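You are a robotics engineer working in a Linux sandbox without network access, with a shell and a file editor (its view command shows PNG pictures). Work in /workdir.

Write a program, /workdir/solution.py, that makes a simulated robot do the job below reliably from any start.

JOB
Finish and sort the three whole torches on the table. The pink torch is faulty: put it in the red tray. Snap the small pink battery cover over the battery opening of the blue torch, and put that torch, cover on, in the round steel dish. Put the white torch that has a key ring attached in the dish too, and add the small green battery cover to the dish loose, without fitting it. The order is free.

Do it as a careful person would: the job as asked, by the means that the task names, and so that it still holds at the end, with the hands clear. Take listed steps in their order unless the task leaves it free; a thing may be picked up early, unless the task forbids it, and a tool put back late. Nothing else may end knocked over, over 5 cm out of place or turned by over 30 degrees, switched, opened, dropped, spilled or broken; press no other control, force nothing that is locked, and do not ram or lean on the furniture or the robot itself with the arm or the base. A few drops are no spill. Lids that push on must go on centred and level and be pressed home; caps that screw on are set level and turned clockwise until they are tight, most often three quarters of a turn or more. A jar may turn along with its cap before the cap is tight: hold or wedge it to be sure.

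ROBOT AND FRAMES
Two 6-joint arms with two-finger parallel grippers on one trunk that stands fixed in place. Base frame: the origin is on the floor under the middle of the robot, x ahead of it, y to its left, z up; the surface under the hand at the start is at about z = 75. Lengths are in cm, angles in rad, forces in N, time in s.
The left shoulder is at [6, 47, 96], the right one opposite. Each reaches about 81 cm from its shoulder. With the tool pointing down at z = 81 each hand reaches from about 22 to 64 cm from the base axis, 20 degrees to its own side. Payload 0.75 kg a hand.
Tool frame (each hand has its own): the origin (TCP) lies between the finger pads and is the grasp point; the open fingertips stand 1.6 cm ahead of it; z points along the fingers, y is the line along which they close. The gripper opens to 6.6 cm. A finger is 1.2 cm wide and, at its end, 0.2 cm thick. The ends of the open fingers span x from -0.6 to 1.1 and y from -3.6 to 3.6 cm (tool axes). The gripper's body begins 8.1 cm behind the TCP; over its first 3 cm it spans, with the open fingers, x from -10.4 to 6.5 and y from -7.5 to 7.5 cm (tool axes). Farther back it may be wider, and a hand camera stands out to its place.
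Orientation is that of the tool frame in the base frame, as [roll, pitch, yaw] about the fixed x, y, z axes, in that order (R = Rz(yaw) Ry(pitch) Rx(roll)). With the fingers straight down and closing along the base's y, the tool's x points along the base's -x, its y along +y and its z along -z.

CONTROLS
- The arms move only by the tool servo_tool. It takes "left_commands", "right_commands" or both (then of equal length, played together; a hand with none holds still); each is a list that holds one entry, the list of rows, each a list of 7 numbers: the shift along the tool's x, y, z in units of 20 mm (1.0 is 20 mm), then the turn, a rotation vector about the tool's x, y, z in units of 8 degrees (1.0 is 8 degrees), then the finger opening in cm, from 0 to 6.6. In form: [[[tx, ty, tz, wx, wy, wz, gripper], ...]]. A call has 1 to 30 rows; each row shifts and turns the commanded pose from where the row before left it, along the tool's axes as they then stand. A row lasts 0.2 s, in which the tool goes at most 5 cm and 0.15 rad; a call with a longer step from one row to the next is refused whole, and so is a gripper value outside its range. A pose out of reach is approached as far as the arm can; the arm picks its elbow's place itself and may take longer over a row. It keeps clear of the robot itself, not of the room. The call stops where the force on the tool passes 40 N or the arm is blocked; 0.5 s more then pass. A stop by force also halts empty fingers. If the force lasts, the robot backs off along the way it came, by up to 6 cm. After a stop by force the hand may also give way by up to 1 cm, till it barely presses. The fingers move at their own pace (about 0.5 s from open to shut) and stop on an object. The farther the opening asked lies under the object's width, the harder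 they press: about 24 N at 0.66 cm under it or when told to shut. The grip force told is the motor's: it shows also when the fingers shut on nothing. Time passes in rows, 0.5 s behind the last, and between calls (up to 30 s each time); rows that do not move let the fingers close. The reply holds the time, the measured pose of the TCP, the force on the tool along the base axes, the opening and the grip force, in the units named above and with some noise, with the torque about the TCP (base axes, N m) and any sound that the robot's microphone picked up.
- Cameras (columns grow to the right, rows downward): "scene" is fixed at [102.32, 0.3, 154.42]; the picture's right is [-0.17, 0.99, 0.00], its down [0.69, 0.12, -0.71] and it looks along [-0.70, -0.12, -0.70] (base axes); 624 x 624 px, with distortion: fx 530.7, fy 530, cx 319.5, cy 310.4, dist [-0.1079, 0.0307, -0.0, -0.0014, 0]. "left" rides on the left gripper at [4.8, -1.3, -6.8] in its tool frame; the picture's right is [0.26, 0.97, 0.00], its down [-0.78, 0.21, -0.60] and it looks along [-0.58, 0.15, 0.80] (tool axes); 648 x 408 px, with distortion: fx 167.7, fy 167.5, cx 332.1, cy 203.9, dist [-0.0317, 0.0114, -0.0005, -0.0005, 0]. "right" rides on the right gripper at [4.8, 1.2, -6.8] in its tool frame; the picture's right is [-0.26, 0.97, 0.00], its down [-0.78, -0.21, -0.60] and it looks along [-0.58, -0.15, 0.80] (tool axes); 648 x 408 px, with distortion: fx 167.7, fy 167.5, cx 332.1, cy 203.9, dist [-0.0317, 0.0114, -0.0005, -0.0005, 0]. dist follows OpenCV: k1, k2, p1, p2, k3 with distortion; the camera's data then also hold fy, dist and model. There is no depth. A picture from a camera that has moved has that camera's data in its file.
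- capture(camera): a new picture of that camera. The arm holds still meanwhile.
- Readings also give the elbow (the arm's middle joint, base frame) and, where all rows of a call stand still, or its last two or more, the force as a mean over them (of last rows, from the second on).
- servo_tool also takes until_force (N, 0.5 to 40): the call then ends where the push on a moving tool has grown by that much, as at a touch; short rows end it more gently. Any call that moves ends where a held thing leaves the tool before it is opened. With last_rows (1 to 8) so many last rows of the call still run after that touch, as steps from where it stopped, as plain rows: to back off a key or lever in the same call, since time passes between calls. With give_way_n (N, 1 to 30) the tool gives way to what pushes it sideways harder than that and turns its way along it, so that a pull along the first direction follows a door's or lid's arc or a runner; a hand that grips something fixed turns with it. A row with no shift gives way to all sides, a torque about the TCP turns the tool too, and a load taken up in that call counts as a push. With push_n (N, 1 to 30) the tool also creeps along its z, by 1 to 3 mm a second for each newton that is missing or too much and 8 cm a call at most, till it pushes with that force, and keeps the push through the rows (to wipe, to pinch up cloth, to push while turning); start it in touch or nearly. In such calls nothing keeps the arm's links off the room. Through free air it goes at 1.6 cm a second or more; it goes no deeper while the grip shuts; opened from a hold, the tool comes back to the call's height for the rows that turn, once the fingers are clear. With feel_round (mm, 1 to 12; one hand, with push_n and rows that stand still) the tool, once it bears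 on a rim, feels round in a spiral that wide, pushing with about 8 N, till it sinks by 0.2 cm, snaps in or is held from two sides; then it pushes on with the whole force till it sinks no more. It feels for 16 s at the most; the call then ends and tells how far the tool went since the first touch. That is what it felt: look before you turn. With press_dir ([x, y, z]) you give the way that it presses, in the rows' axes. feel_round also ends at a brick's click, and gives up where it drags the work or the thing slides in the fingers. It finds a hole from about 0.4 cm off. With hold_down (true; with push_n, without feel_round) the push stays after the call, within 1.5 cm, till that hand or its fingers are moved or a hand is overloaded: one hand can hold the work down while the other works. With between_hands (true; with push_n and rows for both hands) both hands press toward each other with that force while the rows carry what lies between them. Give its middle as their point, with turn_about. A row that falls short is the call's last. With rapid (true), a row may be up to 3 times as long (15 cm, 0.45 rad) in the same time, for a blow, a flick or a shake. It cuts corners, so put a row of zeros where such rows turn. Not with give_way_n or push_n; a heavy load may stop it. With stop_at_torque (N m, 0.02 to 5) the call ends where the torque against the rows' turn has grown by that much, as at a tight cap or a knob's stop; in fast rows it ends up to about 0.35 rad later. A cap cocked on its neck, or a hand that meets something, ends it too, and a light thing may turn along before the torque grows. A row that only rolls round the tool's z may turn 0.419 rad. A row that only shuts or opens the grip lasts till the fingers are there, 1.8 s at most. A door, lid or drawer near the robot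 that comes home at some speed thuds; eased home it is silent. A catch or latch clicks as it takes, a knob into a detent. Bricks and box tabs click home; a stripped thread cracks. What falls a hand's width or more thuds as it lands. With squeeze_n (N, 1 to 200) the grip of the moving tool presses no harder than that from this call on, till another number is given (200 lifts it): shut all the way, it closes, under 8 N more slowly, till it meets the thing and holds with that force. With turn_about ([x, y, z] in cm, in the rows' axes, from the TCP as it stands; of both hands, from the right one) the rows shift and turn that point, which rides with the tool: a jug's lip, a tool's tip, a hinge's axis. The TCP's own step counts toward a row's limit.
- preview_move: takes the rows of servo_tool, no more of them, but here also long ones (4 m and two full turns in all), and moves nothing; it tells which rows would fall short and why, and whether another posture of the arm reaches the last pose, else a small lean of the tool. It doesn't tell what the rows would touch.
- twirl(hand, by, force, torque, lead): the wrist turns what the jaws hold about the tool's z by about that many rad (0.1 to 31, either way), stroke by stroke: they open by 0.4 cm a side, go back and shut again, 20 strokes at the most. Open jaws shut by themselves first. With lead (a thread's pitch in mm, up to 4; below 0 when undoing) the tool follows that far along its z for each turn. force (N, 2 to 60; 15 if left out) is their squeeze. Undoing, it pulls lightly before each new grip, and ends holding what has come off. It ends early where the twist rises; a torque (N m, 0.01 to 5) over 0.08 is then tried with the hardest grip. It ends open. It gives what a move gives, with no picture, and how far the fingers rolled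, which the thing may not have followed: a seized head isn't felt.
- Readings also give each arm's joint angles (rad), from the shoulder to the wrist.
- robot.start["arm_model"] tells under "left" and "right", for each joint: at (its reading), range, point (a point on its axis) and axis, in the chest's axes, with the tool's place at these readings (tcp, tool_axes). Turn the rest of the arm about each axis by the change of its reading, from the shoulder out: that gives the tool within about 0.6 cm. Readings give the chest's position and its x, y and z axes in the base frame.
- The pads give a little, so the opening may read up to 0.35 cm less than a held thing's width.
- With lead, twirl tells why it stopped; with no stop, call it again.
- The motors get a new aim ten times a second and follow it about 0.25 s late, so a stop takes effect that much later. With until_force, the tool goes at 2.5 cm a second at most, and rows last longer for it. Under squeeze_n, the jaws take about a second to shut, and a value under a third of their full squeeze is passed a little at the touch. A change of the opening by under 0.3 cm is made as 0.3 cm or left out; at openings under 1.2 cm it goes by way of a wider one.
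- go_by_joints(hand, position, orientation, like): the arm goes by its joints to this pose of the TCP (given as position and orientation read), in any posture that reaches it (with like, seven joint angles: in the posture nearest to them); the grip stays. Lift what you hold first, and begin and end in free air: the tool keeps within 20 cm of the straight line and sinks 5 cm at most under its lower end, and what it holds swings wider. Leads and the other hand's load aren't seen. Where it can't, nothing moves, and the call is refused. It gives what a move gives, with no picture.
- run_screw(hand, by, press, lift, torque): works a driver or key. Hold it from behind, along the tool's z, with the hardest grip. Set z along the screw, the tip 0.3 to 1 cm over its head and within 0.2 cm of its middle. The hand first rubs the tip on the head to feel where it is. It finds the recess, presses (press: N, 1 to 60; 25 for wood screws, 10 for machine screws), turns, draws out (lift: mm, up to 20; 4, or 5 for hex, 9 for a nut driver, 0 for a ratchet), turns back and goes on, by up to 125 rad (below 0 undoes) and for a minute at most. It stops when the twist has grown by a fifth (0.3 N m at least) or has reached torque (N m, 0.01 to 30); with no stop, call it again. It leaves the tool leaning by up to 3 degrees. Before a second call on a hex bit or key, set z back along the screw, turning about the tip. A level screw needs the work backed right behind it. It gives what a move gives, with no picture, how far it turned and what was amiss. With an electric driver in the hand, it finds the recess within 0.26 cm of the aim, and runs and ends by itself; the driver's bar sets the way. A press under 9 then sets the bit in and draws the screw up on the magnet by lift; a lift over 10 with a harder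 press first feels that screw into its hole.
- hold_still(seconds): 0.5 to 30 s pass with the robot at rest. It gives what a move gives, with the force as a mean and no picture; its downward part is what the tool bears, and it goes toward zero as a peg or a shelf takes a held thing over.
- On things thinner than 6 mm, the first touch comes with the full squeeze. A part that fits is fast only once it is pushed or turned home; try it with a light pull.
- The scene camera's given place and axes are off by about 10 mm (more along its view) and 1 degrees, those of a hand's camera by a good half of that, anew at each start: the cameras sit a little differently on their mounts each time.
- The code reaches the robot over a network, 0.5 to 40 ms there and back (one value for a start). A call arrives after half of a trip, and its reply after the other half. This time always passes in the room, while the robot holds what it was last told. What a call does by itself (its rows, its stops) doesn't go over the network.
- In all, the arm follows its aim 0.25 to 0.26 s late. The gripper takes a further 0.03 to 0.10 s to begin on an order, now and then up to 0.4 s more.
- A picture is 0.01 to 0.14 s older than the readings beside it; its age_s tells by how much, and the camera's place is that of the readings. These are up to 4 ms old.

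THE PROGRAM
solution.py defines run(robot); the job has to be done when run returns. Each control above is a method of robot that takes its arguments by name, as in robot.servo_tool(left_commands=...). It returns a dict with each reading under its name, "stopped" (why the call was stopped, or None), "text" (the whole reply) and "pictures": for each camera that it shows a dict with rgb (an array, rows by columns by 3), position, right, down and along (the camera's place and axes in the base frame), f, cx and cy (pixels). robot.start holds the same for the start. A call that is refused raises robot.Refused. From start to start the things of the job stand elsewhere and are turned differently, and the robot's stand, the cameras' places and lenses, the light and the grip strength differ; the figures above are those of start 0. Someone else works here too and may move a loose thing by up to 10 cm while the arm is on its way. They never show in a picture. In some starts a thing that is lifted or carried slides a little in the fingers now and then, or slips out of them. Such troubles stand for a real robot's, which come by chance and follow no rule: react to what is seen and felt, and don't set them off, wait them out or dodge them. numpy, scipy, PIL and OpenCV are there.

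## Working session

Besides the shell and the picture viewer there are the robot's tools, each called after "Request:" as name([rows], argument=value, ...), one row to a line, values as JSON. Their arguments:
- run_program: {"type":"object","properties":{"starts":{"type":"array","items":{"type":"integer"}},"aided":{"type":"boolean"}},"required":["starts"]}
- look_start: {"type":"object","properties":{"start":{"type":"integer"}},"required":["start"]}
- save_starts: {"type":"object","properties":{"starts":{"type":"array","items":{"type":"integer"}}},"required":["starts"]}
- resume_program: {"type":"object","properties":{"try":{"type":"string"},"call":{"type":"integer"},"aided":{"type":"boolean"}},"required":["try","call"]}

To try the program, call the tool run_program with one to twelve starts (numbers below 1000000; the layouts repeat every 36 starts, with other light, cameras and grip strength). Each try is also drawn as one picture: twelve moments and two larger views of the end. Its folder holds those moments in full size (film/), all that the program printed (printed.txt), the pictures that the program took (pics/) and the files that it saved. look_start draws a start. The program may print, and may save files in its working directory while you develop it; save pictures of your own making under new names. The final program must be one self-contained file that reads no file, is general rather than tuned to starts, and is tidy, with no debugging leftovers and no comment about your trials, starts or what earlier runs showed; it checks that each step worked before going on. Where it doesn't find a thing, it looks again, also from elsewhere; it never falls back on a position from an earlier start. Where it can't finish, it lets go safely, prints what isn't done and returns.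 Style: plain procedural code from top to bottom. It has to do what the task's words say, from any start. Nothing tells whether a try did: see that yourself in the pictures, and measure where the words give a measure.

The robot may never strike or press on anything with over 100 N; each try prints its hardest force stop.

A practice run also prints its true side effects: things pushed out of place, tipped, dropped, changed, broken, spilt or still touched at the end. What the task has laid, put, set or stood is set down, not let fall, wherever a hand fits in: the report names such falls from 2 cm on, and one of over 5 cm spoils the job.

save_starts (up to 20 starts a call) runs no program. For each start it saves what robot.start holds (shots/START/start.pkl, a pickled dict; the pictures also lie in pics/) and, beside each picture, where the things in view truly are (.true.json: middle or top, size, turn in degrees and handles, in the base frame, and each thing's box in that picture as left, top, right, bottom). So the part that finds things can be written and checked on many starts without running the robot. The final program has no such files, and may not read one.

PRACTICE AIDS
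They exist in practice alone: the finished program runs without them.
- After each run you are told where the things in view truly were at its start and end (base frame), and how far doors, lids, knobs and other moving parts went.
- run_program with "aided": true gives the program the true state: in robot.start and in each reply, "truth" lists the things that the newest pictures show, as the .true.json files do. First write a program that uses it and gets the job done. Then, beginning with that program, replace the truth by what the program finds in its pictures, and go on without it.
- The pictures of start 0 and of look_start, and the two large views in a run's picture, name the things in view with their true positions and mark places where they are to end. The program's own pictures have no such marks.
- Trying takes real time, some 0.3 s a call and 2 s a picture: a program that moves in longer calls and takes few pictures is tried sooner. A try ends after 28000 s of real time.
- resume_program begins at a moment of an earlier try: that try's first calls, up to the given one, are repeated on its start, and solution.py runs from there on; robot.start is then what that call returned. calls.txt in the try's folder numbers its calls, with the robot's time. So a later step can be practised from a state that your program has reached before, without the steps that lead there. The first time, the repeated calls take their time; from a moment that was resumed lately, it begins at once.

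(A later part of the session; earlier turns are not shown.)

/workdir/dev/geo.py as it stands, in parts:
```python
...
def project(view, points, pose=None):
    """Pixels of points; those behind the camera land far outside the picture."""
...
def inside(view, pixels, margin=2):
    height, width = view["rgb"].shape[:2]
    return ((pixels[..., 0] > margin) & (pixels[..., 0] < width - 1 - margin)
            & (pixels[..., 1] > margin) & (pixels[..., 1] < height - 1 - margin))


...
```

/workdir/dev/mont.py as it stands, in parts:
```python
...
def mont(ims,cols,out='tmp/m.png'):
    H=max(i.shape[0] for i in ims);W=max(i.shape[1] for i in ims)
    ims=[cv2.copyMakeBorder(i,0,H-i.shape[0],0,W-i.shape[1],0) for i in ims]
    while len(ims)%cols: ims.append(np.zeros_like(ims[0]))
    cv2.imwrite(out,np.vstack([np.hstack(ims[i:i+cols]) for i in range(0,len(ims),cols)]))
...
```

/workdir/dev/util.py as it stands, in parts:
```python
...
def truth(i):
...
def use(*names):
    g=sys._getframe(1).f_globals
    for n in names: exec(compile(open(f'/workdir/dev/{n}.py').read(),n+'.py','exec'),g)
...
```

```bash
cd /workdir; ls; ls dev runs tmp; wc -l dev/*.py; cat dev/geo.py dev/kin.py dev/arm.py
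```

```text
dev
pics
runs
shots
solution.py
start0
tmp
dev:
arm.py
base.py
e1.py
e2.py
e3.py
e4.py
e5.py
e6.py
fing.py
geo.py
hook.py
kin.py
mont.py
reg.py
shape.py
util.py

runs:
003_start0
004_start12
005_start12
006_start12
007_start4
008_start14
008_start2
008_start24

tmp:
a.py
b.py
c.py
cal.pkl
m.png
views.pkl
  167 dev/arm.py
   42 dev/base.py
   38 dev/e1.py
   25 dev/e2.py
   29 dev/e3.py
   31 dev/e4.py
   13 dev/e5.py
   29 dev/e6.py
   71 dev/fing.py
   98 dev/geo.py
   30 dev/hook.py
   40 dev/kin.py
   11 dev/mont.py
  145 dev/reg.py
   41 dev/shape.py
   26 dev/util.py
  836 total
import numpy as np
import cv2
from scipy.interpolate import PchipInterpolator
from scipy.ndimage import gaussian_filter1d
from scipy.optimize import least_squares
from scipy.spatial.transform import Rotation

TABLE = 75.0            # height of the table top (cm)


# ---------------------------------------------------------------- poses and cameras

def frame(position, rotation=None):
    """A 4 x 4 pose."""
    pose = np.eye(4)
    pose[:3, 3] = position
    if rotation is not None:
        pose[:3, :3] = rotation
    return pose


def turn(vector):
    return Rotation.from_rotvec(vector).as_matrix()


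def nudged(pose, step):
    """The pose shifted by step[:3] and turned in place by step[3:], both in the outer axes."""
    return frame(pose[:3, 3] + step[:3], turn(step[3:6]) @ pose[:3, :3])


def gap(start, end):
    """The step that takes one pose to the other (see nudged)."""
    spin = Rotation.from_matrix(end[:3, :3] @ start[:3, :3].T).as_rotvec()
    return np.r_[end[:3, 3] - start[:3, 3], spin]


def carry(pose, points):
    return np.asarray(points, float) @ pose[:3, :3].T + pose[:3, 3]


def inv(pose):
    return frame(-pose[:3, :3].T @ pose[:3, 3], pose[:3, :3].T)


def make_view(picture):
    """A picture with its lens and the pose that the robot gives for its camera."""
    axes = np.column_stack([picture["right"], picture["down"], picture["along"]])
    pose = frame(picture["position"], Rotation.from_matrix(axes).as_matrix())
    lens = np.array([[picture["f"], 0, picture["cx"]],
                     [0, picture.get("fy", picture["f"]), picture["cy"]], [0, 0, 1]], float)
    return {"rgb": np.ascontiguousarray(picture["rgb"]), "lens": lens, "given": pose, "pose": pose.copy(),
            "dist": np.array(picture.get("dist", np.zeros(5)), float)}


def project(view, points, pose=None):
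    """Pixels of points; those behind the camera land far outside the picture."""
    local = carry(inv(view["pose"] if pose is None else pose), points)
    depth = np.maximum(local[..., 2], 1e-3)
    x, y = np.clip(local[..., 0] / depth, -4, 4), np.clip(local[..., 1] / depth, -4, 4)
    k1, k2, p1, p2, k3 = view["dist"]
    r2 = x * x + y * y
    radial = 1 + r2 * (k1 + r2 * (k2 + r2 * k3))
    u = x * radial + 2 * p1 * x * y + p2 * (r2 + 2 * x * x)
    v = y * radial + p1 * (r2 + 2 * y * y) + 2 * p2 * x * y
    lens = view["lens"]
    return np.stack([lens[0, 0] * u + lens[0, 2], lens[1, 1] * v + lens[1, 2]], -1)


def rays(view, pixels):
    """Viewing directions of pixels in the camera's axes, at depth 1."""
    pixels = np.asarray(pixels, float).reshape(-1, 1, 2)
    flat = cv2.undistortPointsIter(pixels, view["lens"], view["dist"], None, None,
                                   (cv2.TERM_CRITERIA_COUNT, 30, 0))[:, 0]
    return np.c_[flat, np.ones(len(flat))]


def on_level(pose, directions, z):
    """Where the rays of a camera meet the level z."""
    outward = directions @ pose[:3, :3].T
    reach = (z - pose[2, 3]) / np.minimum(outward[:, 2], -1e-3)
    return pose[:3, 3] + outward * reach[:, None]


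def sample(image, pixels):
    pixels = pixels.astype(np.float32)
    return cv2.remap(image, pixels[..., 0], pixels[..., 1], cv2.INTER_LINEAR, borderMode=cv2.BORDER_REPLICATE)


def inside(view, pixels, margin=2):
    height, width = view["rgb"].shape[:2]
    return ((pixels[..., 0] > margin) & (pixels[..., 0] < width - 1 - margin)
            & (pixels[..., 1] > margin) & (pixels[..., 1] < height - 1 - margin))


def level_grid(corner, shape, cell, z):
    """Points of a grid on the level z: rows go along x, columns along y."""
    x, y = np.meshgrid(corner[0] + cell * np.arange(shape[0]), corner[1] + cell * np.arange(shape[1]), indexing="ij")
    return np.stack([x, y, np.full_like(x, z)], -1)


# ---------------------------------------------------------------- arm kinematics

def make_chain(start, side):
    """The arm's six real joints in the base frame."""
    model = start["arm_model"][side]
    chest = frame(start["chest position"], np.array(start["chest axes"], float).T)
    real = [i for i, axis in enumerate(model["axis"]) if np.linalg.norm(axis) > 0.5]
    axes = np.array(model["axis"], float)[real] @ chest[:3, :3].T
    tool = frame(model["tcp"], Rotation.from_matrix(np.array(model["tool_axes"], float).T).as_matrix())
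    return {"real": real, "at": np.array(model["at"])[real], "range": np.array(model["range"])[real],
            "points": carry(chest, np.array(model["point"])[real]), "tool": chest @ tool,
            "axes": axes / np.linalg.norm(axes, axis=1, keepdims=True)}


def forward(chain, angles):
    """The tool's pose at these joint angles, and its Jacobian (cm and rad per rad)."""
    moved, points, axes = np.eye(4), [], []
    for point, axis, change in zip(chain["points"], chain["axes"], angles - chain["at"]):
        points.append(carry(moved, point))
        axes.append(moved[:3, :3] @ axis)
        spin = cv2.Rodrigues(axis * change)[0]
        moved = moved @ frame(point - spin @ point, spin)
    tool = moved @ chain["tool"]
    return tool, np.c_[np.cross(axes, tool[:3, 3] - np.array(points)), axes].T


def solve_joints(chain, pose, seed):
    """Joint angles near the seed that give the pose, or None."""
    angles, weight = np.array(seed, float), np.array([1, 1, 1, 20, 20, 20])
    for _ in range(40):
        tool, jacobian = forward(chain, angles)
        miss = gap(tool, pose) * weight
        if np.linalg.norm(miss) < 0.003:
            return angles
        jacobian = jacobian * weight[:, None]
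        step = np.linalg.solve(jacobian.T @ jacobian + 0.5 * np.eye(6), jacobian.T @ miss)
        angles += step / max(1, np.abs(step).max() / 0.4)
    return None


# ---------------------------------------------------------------- moving an arm
# The joints are soft and have friction: a joint rests `sag` off its aim, and trails it by `band`
# against the way it last went. Both are learnt while moving and taken out of the commands.
# `drift` is the step from the pose that is read to where the hand camera shows the tool to be.

STRAIGHT_DOWN = np.diag([-1.0, 1.0, -1.0])
JOINT_STEP = np.array([0.05, 0.045, 0.06, 0.09, 0.09, 0.13])      # rad in one row
WIDE = 6.6


def make_arm(robot, side):
    chain = make_chain(robot.start, side)
    arm = {"robot": robot, "side": side, "chain": chain, "joints": chain["at"], "grip": WIDE, "drift": np.zeros(6),
           "sag": np.array([0, 0.012, 0.005, 0, 0, 0]), "band": np.array([3, 17, 9, 7, 4, 3]) / 1000,
           "doubt": np.tile(np.diag([0.008, 0.004]) ** 2, (6, 1, 1)), "heard": ""}
    take_readings(arm, robot.start)
    arm["aim"] = arm["read"]
    arm["mount"] = inv(arm["read"]) @ make_view(robot.start["pictures"][side])["given"]
    return arm


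def take_readings(arm, reply):
    side = arm["side"]
    arm["read"] = frame(reply[side + "_position"], Rotation.from_euler("xyz", reply[side + "_orientation"]).as_matrix())
    angles = np.array(reply[side + "_joint angles"])[arm["chain"]["real"]]
    solved = solve_joints(arm["chain"], arm["read"], angles)
    arm["joints"] = angles if solved is None else solved
    arm["opening"], arm["force"] = reply[side + "_opening"], np.array(reply[side + "_force"])


def tool_pose(arm):
    """Where the tool truly is."""
    return nudged(arm["read"], arm["drift"])


def hand(position, yaw, lean=(0, 0)):
    """A tool pose: fingers down and turned by yaw, then leant so that they point toward lean (x, y in rad)."""
    return frame(position, turn([lean[1], -lean[0], 0]) @ turn([0, 0, yaw]) @ STRAIGHT_DOWN)


def yaw_and_lean(pose):
    along = pose[:3, 2]
    flat = np.linalg.norm(along[:2])
    lean = along[:2] / max(flat, 1e-9) * np.arctan2(flat, -along[2])
    upright = turn([-lean[1], lean[0], 0]) @ pose[:3, :3] @ STRAIGHT_DOWN
    return np.arctan2(upright[1, 0], upright[0, 0]), lean


def wrapped(angle):
    return (angle + np.pi) % (2 * np.pi) - np.pi


def raised(pose, height):
    return frame(pose[:3, 3] + [0, 0, height], pose[:3, :3])


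def within_range(chain, angles, margin):
    return angles is not None and bool(np.all((angles > chain["range"][:, 0] + margin)
                                              & (angles < chain["range"][:, 1] - margin)))


def joints_for(arm, pose):
    """The joint angles for a true tool pose, or None where it is out of reach."""
    chain = arm["chain"]
    goal = nudged(pose, -arm["drift"])
    outward = goal[:2, 3] - chain["points"][0, :2]
    bearing = np.arctan2(outward[1], outward[0])
    seed = np.array([bearing * chain["axes"][0, 2], 0.5, 1.4, 0, 1.2, 0])
    upright = forward(chain, seed)
    seed[5] = wrapped(yaw_and_lean(goal)[0] - yaw_and_lean(upright[0])[0]) * np.sign(upright[1][5, 5])
    angles = solve_joints(chain, goal, seed)
    if angles is not None:
        angles[5] = wrapped(angles[5])
    return angles if within_range(chain, angles, 0.03) else None


def joint_path(arm, start, angles, end, step):
    """Joint angles along the straight way between two read poses, with the wrist turning whichever
    way its range allows; None where there is no such way."""
    (yaw, lean), (end_yaw, end_lean) = yaw_and_lean(start), yaw_and_lean(end)
    short = wrapped(end_yaw - yaw)
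    for swing in (short, short - np.copysign(2 * np.pi, short)):
        count = int(np.ceil(max(np.linalg.norm(end[:3, 3] - start[:3, 3]) / step, abs(swing) / 0.12,
                                np.linalg.norm(end_lean - lean) / 0.07, 1)))
        path = [angles]
        for part in np.arange(1, count + 1) / count:
            pose = hand(start[:3, 3] + part * (end[:3, 3] - start[:3, 3]), yaw + part * swing,
                        lean + part * (end_lean - lean))
            solved = solve_joints(arm["chain"], pose, path[-1])
            if not (within_range(arm["chain"], solved, 0.01) or part < 0.2 and solved is not None):
                break
            pieces = int(np.ceil(max(np.max(np.abs(solved - path[-1]) / JOINT_STEP), 1)))
            path += list(np.linspace(path[-1], solved, pieces + 1)[1:])
        else:
            return path[1:]
    return None


def rows_between(start, aims, grip):
    """servo_tool rows that take the commanded pose through the aims, and the pose after each row."""
    rows, poses = [], []
    for aim in aims:
        whole = gap(start, aim)
        count = int(np.ceil(max(np.linalg.norm(whole[:3]) / 4.8, np.linalg.norm(whole[3:]) / 0.145, 1)))
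        for _ in range(count):
            step = start[:3, :3].T @ (whole / count).reshape(2, 3).T
            rows.append([*map(float, step[:, 0] / 2), *map(float, step[:, 1] / np.radians(8)), float(grip)])
            start = nudged(start, whole / count)
            poses.append(start)
    return rows, poses


def send(arm, aims, **options):
    """Commands the aims one after the other; tells whether all were played."""
    rows, poses = rows_between(arm["aim"], aims, arm["grip"])
    for first in range(0, len(rows), 30):
        reply = arm["robot"].servo_tool(**{arm["side"] + "_commands": [rows[first:first + 30]]}, **options)
        take_readings(arm, reply)
        arm["aim"] = poses[:first + 30][-1]
        arm["heard"] += reply["text"]
        if reply["stopped"] or "out of reach" in reply["text"]:
            arm["aim"] = arm["read"] if reply["stopped"] else forward(arm["chain"], arm["joints"] - arm["sag"])[0]
            arm["doubt"][:, 0, 0] += 0.01 ** 2
            return False
    return True


def follow(arm, path, **options):
    """Leads the joints along a path, ahead by their friction, then eases the aims to where they rest."""
    start, anchor, way, aims = arm["joints"], arm["joints"], np.zeros(6), []
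    for angles in path:
        moving = np.abs(angles - anchor) > 0.0008
        way = np.where(moving, np.sign(angles - anchor), way)
        anchor = np.where(moving, angles, anchor)
        led = angles - arm["sag"] + way * arm["band"]
        aims.append(forward(arm["chain"], led)[0])
    if not send(arm, aims + [aims[-1]] * 3 + [forward(arm["chain"], path[-1] - arm["sag"])[0]], **options):
        return False
    travel = min(np.abs(path[-1] - start)[:5].max(), 0.5)
    arm["doubt"] += np.diag([0.02 * travel + 0.0005, 0.004 * travel + 0.0002]) ** 2
    for joint in np.flatnonzero(way):
        sight, doubt = np.array([1, -way[joint]]), arm["doubt"][joint]
        surprise = arm["joints"][joint] - path[-1][joint]
        gain = doubt @ sight / (sight @ doubt @ sight + 0.002 ** 2)
        arm["sag"][joint] += gain[0] * surprise
        arm["band"][joint] = max(arm["band"][joint] + gain[1] * surprise, 0.001)
        doubt -= np.outer(gain, sight @ doubt)
    return True


def move(arm, *poses, step=2.0, **options):
    """Takes the tool through true poses in straight lines; tells whether it got through."""
    start, path = arm["read"], [arm["joints"]]
    for pose in poses:
        end = nudged(pose, -arm["drift"])
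        piece = joint_path(arm, start, path[-1], end, step)
        if piece is None:
            return False
        start, path = end, path + piece
    return follow(arm, path[1:], **options)


def set_grip(arm, opening, squeeze=200):
    arm["grip"] = opening
    send(arm, [arm["aim"]] * 3, squeeze_n=squeeze)
```

```bash
cd /workdir; cat dev/reg.py dev/fing.py dev/shape.py dev/hook.py dev/util.py dev/e6.py
```

```text
# ---------------------------------------------------------------- locating cameras by the table's print

def print_of(view):
    """The warm print of the table against its cool ground; glare and grey things cancel out."""
    if "print" not in view:
        rgb = view["rgb"].astype(np.float32)
        view["print"] = cv2.GaussianBlur(np.clip(rgb[..., 0] - rgb[..., 2], -30, 110), (0, 0), 0.6)
    return view["print"]


def top_view(view, grid):
    """The print seen from straight above, and the size (cm) of a pixel there: infinite where unseen."""
    pixels = project(view, grid)
    cell = grid[1, 0, 0] - grid[0, 0, 0]
    du, dv = np.gradient(pixels[..., 0], cell), np.gradient(pixels[..., 1], cell)
    area = np.abs(du[0] * dv[1] - du[1] * dv[0])
    spread = np.sqrt(du[0] ** 2 + du[1] ** 2 + dv[0] ** 2 + dv[1] ** 2)
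    coarse = spread / np.maximum(area, 1e-6)
    seen = inside(view, pixels)
    if "hidden" in view:
        seen &= sample(view["hidden"], pixels) == 0
    image = sample(print_of(view), pixels)
    image = image - cv2.GaussianBlur(image, (0, 0), 1.5 / cell)
    return image, np.where(seen, coarse, np.inf)


def match_views(view, other, search):
    """Pixel pairs that show the same bit of table in both views, looked for within `search` cm."""
    height = min(view["pose"][2, 3], other["pose"][2, 3]) - TABLE
    cell = float(np.clip(height / 130, 0.08, 0.2))
    lower = view if view["pose"][2, 3] < other["pose"][2, 3] else other
    middle = lower["pose"][:2, 3] + 0.4 * height * lower["pose"][:2, 2]
    count = int(2 * min(2.0 * height, 45) / cell)
    grid = level_grid(middle - count * cell / 2, (count, count), cell, TABLE)
    image, coarse = top_view(view, grid)
    other_image, other_coarse = top_view(other, grid)
    half, reach = 16, int(search / cell) + 2
    window = np.ones((2 * half + 1, 2 * half + 1), np.uint8)
    usable = cv2.erode((np.maximum(coarse, other_coarse) < 0.6).astype(np.uint8), window)
    here, there = [], []
    for i in range(half + reach, count - half - reach, 18):
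        for j in range(half + reach, count - half - reach, 18):
            patch = image[i - half:i + half + 1, j - half:j + half + 1]
            if not usable[i, j] or patch.std() < 5:
                continue
            wide = half + reach
            score = cv2.matchTemplate(other_image[i - wide:i + wide + 1, j - wide:j + wide + 1], patch,
                                      cv2.TM_CCOEFF_NORMED)
            a, b = np.unravel_index(score.argmax(), score.shape)
            if score[a, b] < 0.65 or not (0 < a < 2 * reach and 0 < b < 2 * reach):
                continue
            peak = score[a - 1:a + 2, b - 1:b + 2].astype(float)
            mixed = (peak[0, 0] + peak[2, 2] - peak[0, 2] - peak[2, 0]) / 4
            bend = -np.array([[peak[0, 1] + peak[2, 1] - 2 * peak[1, 1], mixed],
                              [mixed, peak[1, 0] + peak[1, 2] - 2 * peak[1, 1]]])
            weak, strong = np.linalg.eigvalsh(bend)
            if weak < 0.1 * strong or weak <= 0:
                continue
            fine = np.linalg.solve(bend, [(peak[2, 1] - peak[0, 1]) / 2, (peak[1, 2] - peak[1, 0]) / 2])
            here.append(grid[i, j])
            there.append(grid[i, j] + cell * np.array([a - reach + fine[0], b - reach + fine[1], 0]))
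    if not here:
        return np.zeros((0, 2)), np.zeros((0, 2))
    return project(view, np.array(here)), project(other, np.array(there))


def transfer_errors(view, pose, other_pose, pixels, other_rays):
    """How far (px) table points seen by another camera land from their matches in the view."""
    return project(view, on_level(other_pose, other_rays, TABLE), pose) - pixels


def robust(errors, scale):
    """Errors rescaled so that their squares add up to a Cauchy loss."""
    size2 = (errors ** 2).sum(-1, keepdims=True) / scale ** 2 + 1e-9
    return (errors / scale * np.sqrt(np.log1p(size2) / size2)).ravel()


def locate(view, others, search):
    """Refines the view's pose against views already located; returns how many matches agree with it."""
    agreeing = 0
    for reach, scale in ((search, 3.0), (min(search, 1.0), 1.0), (0.3, 0.5)):
        pixels, points = [], []
        for other in others:
            here, there = match_views(view, other, reach)
            if len(here):
                pixels.append(here)
                points.append(on_level(other["pose"], rays(other, there), TABLE))
        if sum(map(len, pixels)) < 10:
            return 0
        pixels, points = np.vstack(pixels), np.vstack(points)
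        start, first = view["pose"], np.zeros(6)
        if reach > 1.0:
            found, spin, shift, _ = cv2.solvePnPRansac(points, pixels, view["lens"], view["dist"],
                                                       iterationsCount=1000, reprojectionError=3.0,
                                                       flags=cv2.SOLVEPNP_SQPNP)
            if found:
                first = gap(start, inv(frame(shift.ravel(), turn(spin.ravel()))))
            if np.linalg.norm(first[:3]) > 6 or np.linalg.norm(first[3:]) > 0.25:
                first = np.zeros(6)

        def misfit(step):
            errors = project(view, points, nudged(start, step)) - pixels
            return np.r_[robust(errors, scale), step[:3] / 2, step[3:] / 0.1]

        view["pose"] = nudged(start, least_squares(misfit, first, x_scale=[1, 1, 1, .05, .05, .05], method="lm").x)
        agreeing = int((np.linalg.norm(project(view, points) - pixels, axis=1) < 1.0).sum())
    return agreeing


def adjust(views, slack):
    """Refines all poses together, so that the table comes out level; slack holds each view's
    likely distance from its given pose (cm and rad)."""
    pairs = []
    for i, view in enumerate(views):
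        for j in range(i):
            here, there = match_views(view, views[j], 0.4)
            if len(here) >= 10:
                pairs.append((i, j, here, there, rays(view, here), rays(views[j], there)))
    for _ in range(8):
        normal, slope = np.zeros((6 * len(views),) * 2), np.zeros(6 * len(views))
        for i, view in enumerate(views):
            weight = np.repeat(slack[i], 3) ** -2.0
            normal[6 * i:6 * i + 6, 6 * i:6 * i + 6] += np.diag(weight)
            slope[6 * i:6 * i + 6] += weight * gap(view["given"], view["pose"])
        for i, j, here, there, rays_here, rays_there in pairs:
            def errors(step):
                one, two = nudged(views[i]["pose"], step[:6]), nudged(views[j]["pose"], step[6:])
                forth = transfer_errors(views[i], one, two, here, rays_there)
                back = transfer_errors(views[j], two, one, there, rays_here)
                return forth, back

            forth, back = errors(np.zeros(12))
            coarser = ((forth ** 2).sum(1) < (back ** 2).sum(1))[:, None]
            now = np.where(coarser, forth, back)
            weight = np.repeat(1 / (0.3 ** 2 + (now ** 2).sum(1)), 2) / 4
            jacobian = np.array([(np.where(coarser, *errors(step)) - now).ravel() / 1e-5
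                                 for step in np.eye(12) * 1e-5]).T
            index = np.r_[6 * i:6 * i + 6, 6 * j:6 * j + 6]
            normal[np.ix_(index, index)] += jacobian.T @ (weight[:, None] * jacobian)
            slope[index] += jacobian.T @ (weight * now.ravel())
        for view, step in zip(views, np.linalg.solve(normal, -slope).reshape(-1, 6)):
            view["pose"] = nudged(view["pose"], step)
    return pairs


# ---------------------------------------------------------------- where a hand camera sits on its gripper

# Outline of the finger on the tool's +y side with the jaws shut, as its camera sees it: up the outer
# edge to the tip, across the tip's end, and down the far edge of the pad (tool frame, cm).
FINGER_OUTLINE = np.array([[0.947, 1.365, -1.0], [0.507, 0.043, 1.6], [-0.507, 0.017, 1.6], [-2.12, 0.445, -3.0]])
TIP = 1.6               # the fingertips stand this far ahead of the tool's origin


def finger_edges(opening):
    """Points along both fingers' outlines, a second point a little further along each, and the finger's side."""
    points, onward, sides = [], [], []
    for side in (-1, 1):
        corners = (FINGER_OUTLINE + [0, opening / 2, 0]) * [1, side, 1]
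        for first, second, count in zip(corners, corners[1:], (16, 6, 16)):
            for part in np.linspace(0.22, 0.85, count):
                points.append(first + part * (second - first))
                onward.append(first + (part + 0.01) * (second - first))
                sides.append(side)
    return np.array(points), np.array(onward), np.array(sides)


def edge_normals(view, pose, edges):
    """Pixels of the finger edges, and the directions in the picture that lead off the fingers."""
    pixels = project(view, edges[0], pose)
    along = project(view, edges[1], pose) - pixels
    along /= np.linalg.norm(along, axis=1, keepdims=True)
    return pixels, np.c_[-along[:, 1], along[:, 0]] * edges[2][:, None]


def steepest_rise(image, pixels, normals, reach):
    """For each pixel, how far along its normal the image rises most steeply, and by how much per pixel."""
    offsets = np.arange(-reach - 2, reach + 2.01, 0.25)
    profiles = sample(image, pixels[:, None] + normals[:, None] * offsets[:, None])
    slopes = gaussian_filter1d(profiles, 3, axis=1, order=1, mode="nearest")[:, 7:-7] * 4
    best, rows = slopes[:, 1:-1].argmax(1) + 1, np.arange(len(pixels))
    before, peak, after = (slopes[rows, best + shift] for shift in (-1, 0, 1))
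    fine = np.clip((after - before) / np.maximum(2 * (2 * peak - before - after), 1e-6), -1, 1)
    return offsets[7:-7][best] + 0.25 * fine, peak


def fit_mount(shots, given):
    """The camera's pose in the tool frame from (view, opening) pairs that show the dark fingers against
    something lighter, and the share of their edges that it explains."""
    images = [view["rgb"].astype(np.float32).mean(2) for view, _ in shots]
    edges = [finger_edges(opening) for _, opening in shots]
    span = np.arange(-2.55, 2.56, 0.17)
    shifts = np.stack(np.meshgrid(span, span[6:-6], span), -1).reshape(-1, 3)
    contrast = np.zeros(len(shifts))
    for (view, _), image, edge in zip(shots, images, edges):
        normals = edge_normals(view, given, edge)[1][::2]
        pixels = project(view, edge[0][::2] - shifts[:, None], given)
        soft = cv2.GaussianBlur(np.clip(image, 40, 160), (0, 0), 2.5)
        contrast += (sample(soft, pixels + 3 * normals) - sample(soft, pixels - 3 * normals)).sum(1)
    mount = nudged(given, np.r_[shifts[contrast.argmax()], 0, 0, 0])
    for reach in (6, 3, 2):
        found = []
        for (view, _), image, edge in zip(shots, images, edges):
            pixels, normals = edge_normals(view, mount, edge)
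            offsets, strength = steepest_rise(image, pixels, normals, reach)
            found.append((view, edge[0], pixels + normals * offsets[:, None], normals, strength > 4))

        def misses(step):
            return np.concatenate([(((project(view, points, nudged(given, step)) - seen) * normals).sum(1)
                                    + step[6])[clear] for view, points, seen, normals, clear in found])

        step = least_squares(lambda step: np.r_[robust(misses(step)[:, None], 0.4), step[3:6] / 0.004, step[6] / 0.2],
                             np.r_[gap(given, mount), 0], x_scale=[1, 1, 1, .05, .05, .05, 5]).x
        mount = nudged(given, step)
    return mount, (np.abs(misses(step)) < 0.8).sum() / sum(len(edge[0]) for edge in edges)


# ---------------------------------------------------------------- shapes and their outlines in a picture

def make_shape(sections, squareness):
    """Surface points and normals of a body given by its cross-sections (x, half width, bottom, top)."""
    sections = np.array(sections, float)
    arc = np.r_[0, np.cumsum(np.linalg.norm(np.diff(sections, axis=0), axis=1))]
    x, half, bottom, top = PchipInterpolator(arc, sections)(np.linspace(0, arc[-1], 56)).T[:, :, None]
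    around = np.linspace(0, 2 * np.pi, 41)
    cos, sin = (np.sign(c) * np.abs(c) ** (2 / squareness) for c in (np.cos(around), np.sin(around)))
    points = np.stack([x + 0 * cos, half * cos, (top + bottom) / 2 + (top - bottom) / 2 * sin], -1)
    normals = np.cross(np.gradient(points, axis=1), np.gradient(points, axis=0))
    normals /= np.linalg.norm(normals, axis=-1, keepdims=True) + 1e-12
    ends = np.ones_like(normals[:1]) * [1, 0, 0]
    return np.vstack([points[:1], points, points[-1:]]), np.vstack([-ends, normals, ends])


def contour(shape, pose, view):
    """The points (and normals) of a shape, in its own frame, at which the camera's rays graze it."""
    points, normals = shape
    eye = carry(inv(pose), view["pose"][:3, 3])
    facing = ((points - eye) * normals).sum(-1)
    both, found = np.concatenate([points, normals], -1), []
    for here, there in ((np.s_[:-1], np.s_[1:]), (np.s_[:, :-1], np.s_[:, 1:])):
        turning = facing[here] * facing[there] < 0
        part = (facing[here] / (facing[here] - facing[there] + 1e-12))[turning][:, None]
        found.append(both[here][turning] * (1 - part) + both[there][turning] * part)
    found = np.vstack(found)
    return found[:, :3], found[:, 3:]


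def picture_normals(view, pose, points, normals):
    """Pixels of contour points, and the directions in the picture that lead off the thing."""
    places = carry(pose, points)
    tangents = np.cross(normals @ pose[:3, :3].T, places - view["pose"][:3, 3])
    tangents /= np.linalg.norm(tangents, axis=1, keepdims=True) + 1e-9
    pixels = project(view, places)
    along = project(view, places + 0.02 * tangents) - pixels
    along /= np.linalg.norm(along, axis=1, keepdims=True) + 1e-9
    return pixels, np.c_[-along[:, 1], along[:, 0]]


# ---- development only
import pickle, time, os, traceback
np.set_printoptions(suppress=True,linewidth=220,precision=3)
LOG=[]
def deg(s): return np.r_[s[:3],np.degrees(s[3:6])].round(2)
def log(tag,r,**extra):
    d={k:v for k,v in r.items() if k not in('pictures',)}
    d['pictures']={c:{k:(cv2.imencode('.png',v)[1] if k=='rgb' else v) for k,v in p.items()} for c,p in r.get('pictures',{}).items()}
    d['tag']=tag; d.update(extra); LOG.append(d)
    return r
def note(**k): LOG[-1].update({a:(b.copy() if hasattr(b,'copy') else b) for a,b in k.items()})
def dump(): pickle.dump(LOG,open('log.pkl','wb'))
class Spy:
    def __init__(s,robot): s.robot=robot; s.start=robot.start; s.Refused=robot.Refused; log('start',robot.start)
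    def __getattr__(s,name):
        def f(**k):
            r=getattr(s.robot,name)(**k); log(name,r,args=k)
            if name!='preview_move':
                ex=[l for l in r['text'].split('\n') if not l.startswith(('left_','right_','chest','clock','left joints','right joints','taken','stops so far'))]
                if ex: print('   !!',len(LOG)-1,' | '.join(ex)[:300])
            return r
        return f
def tr(name=None):
    for r in LOG[::-1]:
        if r.get('truth'):
            o=[t for t in r['truth'] if t['name']==name]
            if o: return o
    return []
import pickle, json, sys, time, glob, os
import numpy as np, cv2
np.set_printoptions(suppress=True,linewidth=220,precision=3)
sys.path.insert(0,'/workdir/dev')
from mont import mont
def load_log(d):
    L=pickle.load(open(d+'/log.pkl','rb'))
    for r in L:
        for c,p in r['pictures'].items(): p['rgb']=cv2.imdecode(p['rgb'],cv2.IMREAD_COLOR)
    return L
def load_start(i): return pickle.load(open(f'/workdir/shots/{i}/start.pkl','rb'))
def truth(i):
    T={}
    for c in ['scene','left','right']:
        for t in json.load(open(f'/workdir/shots/{i}/pics/000_{c}.true.json'))['things']:
            n=t['name']
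            if n=='torch': n='white' if t['tilt']>50 else 'pink'
            if n=='covered torch': n='blue'
            if n=='battery cover': n='pc' if t['centre'][1]>-3 and t['yaw']==90 else 'gc'
            n={'steel parts dish':'dish','red reject tray':'tray'}.get(n,n)
            T.setdefault(n,t)
    return T
def use(*names):
    g=sys._getframe(1).f_globals
    for n in names: exec(compile(open(f'/workdir/dev/{n}.py').read(),n+'.py','exec'),g)
def deg(s): return np.r_[s[:3],np.degrees(s[3:6])].round(2)
def run(robot):
    robot=Spy(robot)
    try:
        A=[make_arm(robot,s) for s in ('left','right')]
        for a,s in zip(A,(1,-1)):
            print(move(a,hand([30,22*s,102],0)))
        for a,s in zip(A,(1,-1)):
            u=np.array([0.85,-s*0.52]); p=hand([48,20*s,103],-s*0.55,u*1.0)
            print(move(a,p),deg(gap(p,tool_pose(a))))
            for g in (6.6,4.5,2.5):
                set_grip(a,g); robot.capture(camera=a['side']); note(finger=True,side=a['side'],opening=a['opening'],mount=a['mount'])
            set_grip(a,6.6)
            print(move(a,hand([33,s*14,95],0))); robot.capture(camera=a['side']); note(key=True,side=a['side'])
        blue=tr('covered torch')[0]; c=np.array(blue['centre'])
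        d=[np.linalg.norm(c[:2]-a['chain']['points'][0,:2]) for a in A]
        a=A[int(np.argmin(d))]; o=A[1-int(np.argmin(d))]
        if min(d)<48:
            move(o,hand([30,35*(1 if o['side']=='left' else -1),100],0))
            b=c[:2]-a['chain']['points'][0,:2]; b=np.arctan2(b[1],b[0])
            move(a,hand(c+[0,0,12],b))
            for yaw in np.arange(-2.7,2.8,0.6)+b:
                u=np.array([np.cos(yaw),np.sin(yaw),0])
                for dd,z,ln in ((0,5,0),(5,5,0),(8,4.5,0.3)):
                    p=hand(c+dd*u+[0,0,z],yaw,u[:2]*ln)
                    ok=move(a,p); print(ok,deg(gap(p,tool_pose(a))))
                    if ok: robot.capture(camera=a['side']); note(torch=True,side=a['side'])
                move(a,hand(c+[0,0,8],yaw))
    except Exception: traceback.print_exc()
    dump()
```

```bash
cd /workdir; cat tmp/b.py; cat tmp/c.py; cat dev/mont.py; cat shots/0/pics/000_scene.true.json | head -c 3500
```

```text
import sys; sys.path.insert(0,'dev')
from util import *
use('geo','reg','fing')
out={}
for d,key,si in [('008_start14','torch',14),('008_start24','torch',24),('005_start12','capcover',12)]:
    L=load_log('runs/'+d); sc=make_view(L[0]['pictures']['scene']); V=[sc]
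    K=[make_view(L[0]['pictures'][h]) for h in('left','right')]+[make_view(r['pictures'][r['side']]) for r in L if r.get('key')]
    T=[make_view(r['pictures'][r['side']]) for r in L if r.get(key) or r['tag']==key]
    for v in K:
        if locate(v,[sc],6)>30: V.append(v)
    for v in T[1:8:3]:
        if locate(v,[sc],4)>30: V.append(v)
    adjust(V,[(0.8,0.012)]+[(1.5,.1)]*(len(V)-1))
    good=[]
    for v in T:
        n=locate(v,[V[0],V[-1],V[-2]] if not any(v is w for w in V) else [V[0]],3); print(n,end=' ')
        if n>40: good.append(v)
    print(deg(gap(sc['given'],sc['pose'])))
    out[si]=[{k:v[k] for k in('rgb','lens','dist','pose','given')} for v in good]
pickle.dump(out,open('tmp/views.pkl','wb'))
import sys; sys.path.insert(0,'dev')
from util import *
use('geo','reg','fing','shape')
VV=pickle.load(open('tmp/views.pkl','rb'))
def tri(obs):
    for it in range(4):
        M=[];y=[]
        for v,p in obs:
            d=v['pose'][:3,:3]@rays(v,p)[0]; d/=np.linalg.norm(d); Pm=np.eye(3)-np.outer(d,d); M.append(Pm); y.append(Pm@v['pose'][:3,3])
        x=np.linalg.lstsq(np.vstack(M),np.concatenate(y),rcond=None)[0]
        e=np.array([np.linalg.norm(project(v,x)-p) for v,p in obs]); 
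        if it<3: obs=[o for o,k in zip(obs,e) if k<max(2*np.median(e),.5)]
    return x,np.median(e),len(obs)
for si in (14,24):
    t=truth(si)['blue']; yaw=np.radians(t['yaw']); F=frame([*t['centre'][:2],75],turn([0,0,yaw]))
    C=[[] for i in range(5)]
    for v in VV[si]:
        im=v['rgb'].astype(np.float32); c=project(v,carry(F,[-1,0,3]))
        if not inside(v,c,30): continue
        big=cv2.resize(im,None,fx=4,fy=4,interpolation=cv2.INTER_CUBIC)
        m=((big[...,2]>135)&(big[...,2]-big[...,0]>18)).astype(np.uint8)
        cs,hi=cv2.findContours(m,cv2.RETR_CCOMP,cv2.CHAIN_APPROX_NONE)
        H=[(cv2.contourArea(k),k) for k,h in zip(cs,hi[0]) if h[3]>=0 and np.linalg.norm(k[:,0].mean(0)/4-c)<60]
        if not H: continue
        k=max(H,key=lambda a:a[0])[1]
        hull=cv2.convexHull(k)
        for eps in np.arange(2,30):
            q=cv2.approxPolyDP(hull,eps,True)
            if len(q)<=4: break
        if len(q)!=4 or cv2.contourArea(q)<800: continue
        q=(q[:,0]+.5)/4-.5; g=carry(inv(F),on_level(v['pose'],rays(v,q),78)); g-=g.mean(0)
        for p,a in zip(q,g): C[int(a[0]>0)*2+int(a[1]>0)].append((v,p))
        gc=on_level(v['pose'],rays(v,q),78).mean(0)+F[:3,0]*-1.25+[0,0,-.25]; p=project(v,gc).round().astype(int)
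        if inside(v,p,8):
            w=im[p[1]-4:p[1]+5,p[0]-4:p[0]+5,2]; w=np.clip(np.median(w)-w-15,0,None)
            if w.sum()>20: C[4].append((v,p+np.array([(w.sum(0)*np.arange(-4,5)).sum(),(w.sum(1)*np.arange(-4,5)).sum()])/w.sum()))
    for c in C:
        x,e,n=tri(c); print(si,carry(inv(F),x),round(e,2),n)
obs=[]
for v in VV[12]:
    im=v['rgb'].astype(np.float32); m=((im[...,0]>180)&(im[...,2]>150)&(im[...,0]-im[...,1]>25)).astype(np.uint8)
    n,lab,st,ce=cv2.connectedComponentsWithStats(m); p=project(v,np.array([40,5,75.2])); k=1+np.argmin(np.linalg.norm(ce[1:]-p,axis=1)+1000*(st[1:,4]<100))
    hull=np.zeros_like(m); cv2.fillConvexPoly(hull,cv2.convexHull(np.argwhere(lab==k)[:,::-1].copy()),1); hull=cv2.erode(hull,np.ones((5,5)))
    w=np.clip(180-im[...,0],0,None)*hull; ys,xs=np.nonzero(w)
    if len(xs): obs.append((v,np.array([np.average(xs,weights=w[ys,xs]),np.average(ys,weights=w[ys,xs])])))
print(tri(obs))
import sys,cv2,numpy as np
def mont(ims,cols,out='tmp/m.png'):
    H=max(i.shape[0] for i in ims);W=max(i.shape[1] for i in ims)
    ims=[cv2.copyMakeBorder(i,0,H-i.shape[0],0,W-i.shape[1],0) for i in ims]
    while len(ims)%cols: ims.append(np.zeros_like(ims[0]))
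    cv2.imwrite(out,np.vstack([np.hstack(ims[i:i+cols]) for i in range(0,len(ims),cols)]))
if __name__=='__main__':
    ims=[]
    for f in sys.argv[2:]:
        i=cv2.imread(f); cv2.putText(i,f.split('/')[-1],(2,14),0,0.5,(0,255,255),1); ims.append(i)
    mont(ims,int(sys.argv[1]))
{"time_s": 0.0, "things": [{"name": "torch", "centre": [47.0, 13.6, 76.5], "size": [6.3, 2.6, 3.2], "yaw": 27.0, "tilt": 7, "foot_top_z": [74.5, 78.5], "box": [438, 402, 465, 439]}, {"name": "red reject tray", "centre": [25.6, 23.2, 76.7], "size": [11.0, 13.0, 3.5], "yaw": 152.0, "tilt": 0, "foot_top_z": [75.0, 78.5], "box": [458, 301, 540, 369]}, {"name": "covered torch", "centre": [24.8, 6.5, 76.5], "size": [6.3, 2.6, 3.2], "yaw": -31.0, "tilt": 7, "foot_top_z": [74.5, 78.4], "box": [400, 311, 425, 338]}, {"name": "steel parts dish", "centre": [41.7, -13.1, 76.7], "size": [12.0, 11.7, 3.3], "yaw": -73.0, "tilt": 0, "foot_top_z": [75.0, 78.3], "box": [272, 345, 337, 401]}, {"name": "battery cover", "centre": [21.7, -24.2, 75.2], "size": [3.6, 1.3, 0.5], "yaw": 134.0, "tilt": 0, "foot_top_z": [75.0, 75.5], "box": [264, 296, 279, 305]}, {"name": "torch", "centre": [64.9, -22.9, 76.2], "size": [6.3, 2.6, 3.2], "yaw": -69.0, "tilt": 100, "foot_top_z": [74.5, 77.9], "box": [196, 464, 263, 495]}, {"name": "battery cover", "centre": [35.0, 10.0, 75.2], "size": [3.6, 1.3, 0.5], "yaw": 90.0, "tilt": 0, "foot_top_z": [75.0, 75.5], "box": [420, 366, 439, 373]}, {"name": "index card", "centre": [51.0, -57.0, 75.1], "size": [12.7, 7.6, 0.2], "yaw": 90.0, "tilt": 0, "foot_top_z": [75.0, 75.2], "box": [27, 366, 106, 409]}, {"name": "microfibre cloth", "centre": [29.8, -66.3, 75.3], "corners": [[19.5, -56.5, 75.3], [20.0, -76.9, 75.4], [40.6, -76.5, 75.3], [40.1, -56.1, 75.3]], "top_z": 75.4, "own_corners":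 [[40.6, -76.5, 75.3], [40.1, -56.1, 75.3], [19.5, -56.5, 75.3], [20.0, -76.9, 75.4]], "lies_open": 1.0, "box": [8, 269, 136, 346]}, {"name": "hair tie", "centre": [66.7, -36.2, 81.1], "size": [4.5, 3.9, 1.3], "yaw": 90.0, "tilt": 0, "foot_top_z": [80.4, 81.7], "box": [113, 452, 142, 475]}, {"name": "mating upper half", "centre": [57.0, 13.8, 75.7], "size": [6.3, 3.2, 1.3], "yaw": 41.0, "tilt": 0, "foot_top_z": [75.0, 76.3], "box": [432, 458, 468, 495]}, {"name": "tuck box lid", "centre": [67.0, -37.0, 80.4], "handles": [[71.9, -37.0, 80.4]], "moves": "turns", "axis": [0.0, -1.0, 0.0], "pivot": [61.4, -37.0, 80.4], "now": -0.0, "shut_open": [0.0, 150.0], "box": [70, 428, 173, 502]}, {"name": "sponge", "centre": [64.5, -56.0, 76.6], "corners": [[61.5, -51.5, 75.3], [61.5, -60.5, 75.3], [67.5, -60.5, 75.3], [67.5, -51.5, 77.9]], "top_z": 78.2, "box": [-5, 420, 68, 470]}, {"name": "lower shell", "centre": [58.5, 9.9, 75.7], "size": [6.3, 3.2, 1.5], "yaw": 71.0, "tilt": 24, "foot_top_z": [74.3, 77.1], "box": [407, 465, 446, 493]}, {"name": "light module", "centre": [58.4, 3.9, 75.7], "size": [3.0, 1.6, 1.1], "yaw": -131.0, "tilt": 102, "foot_top_z": [74.8, 76.6], "box": [365, 447, 398, 482]}, {"name": "tuck box", "centre": [66.7, -37.0, 77.7], "size": [12.5, 10.5, 5.4], "yaw": 90.0, "tilt": 0, "foot_top_z": [75.0, 80.3], "box": [70, 440, 180, 517]}]}
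```

View /workdir/start0/pics/000_scene.png

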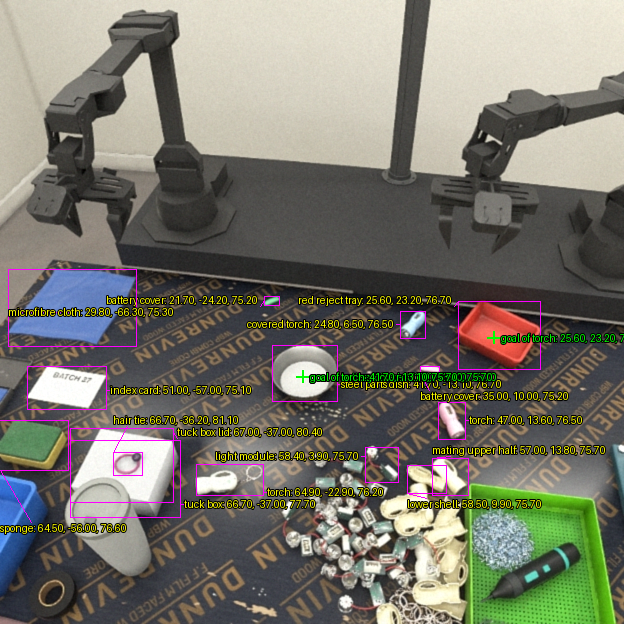

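```bash
cd /workdir; cat > tmp/d.py <<'E'
import sys; sys.path.insert(0,'dev')
from util import *
use('geo','reg','fing','shape')
VV=pickle.load(open('tmp/views.pkl','rb'))
ims=[]
for si,n in((14,'blue'),(24,'blue')):
    t=truth(si)[n]; c=np.array(t['centre']); print(t)
    for v in VV[si][::3]:
        p=project(v,c).round().astype(int)
        im=cv2.copyMakeBorder(v['rgb'][...,::-1],100,100,100,100,0)
        if not inside(v,p): continue
        ims.append(cv2.resize(im[p[1]+100-60:p[1]+160,p[0]+40:p[0]+160],None,fx=2.5,fy=2.5,interpolation=cv2.INTER_CUBIC))
for v in VV[12]:
    p=project(v,np.array([40,5,75.2])).round().astype(int)
    im=cv2.copyMakeBorder(v['rgb'][...,::-1],100,100,100,100,0)
    ims.append(cv2.resize(im[p[1]+100-40:p[1]+140,p[0]+60:p[0]+140],(300,300),interpolation=cv2.INTER_CUBIC))
mont(ims[:25],5)
E
python tmp/d.py
```

```text
{'name': 'covered torch', 'centre': [33.7, -15.8, 76.5], 'size': [6.3, 2.6, 3.2], 'yaw': 40.0, 'tilt': 7, 'foot_top_z': [74.5, 78.4], 'box': [265, 332, 277, 357]}
{'name': 'covered torch', 'centre': [32.0, 14.4, 76.5], 'size': [6.3, 2.6, 3.2], 'yaw': -159.0, 'tilt': 7, 'foot_top_z': [74.5, 78.4], 'box': [383, 360, 400, 389]}
```

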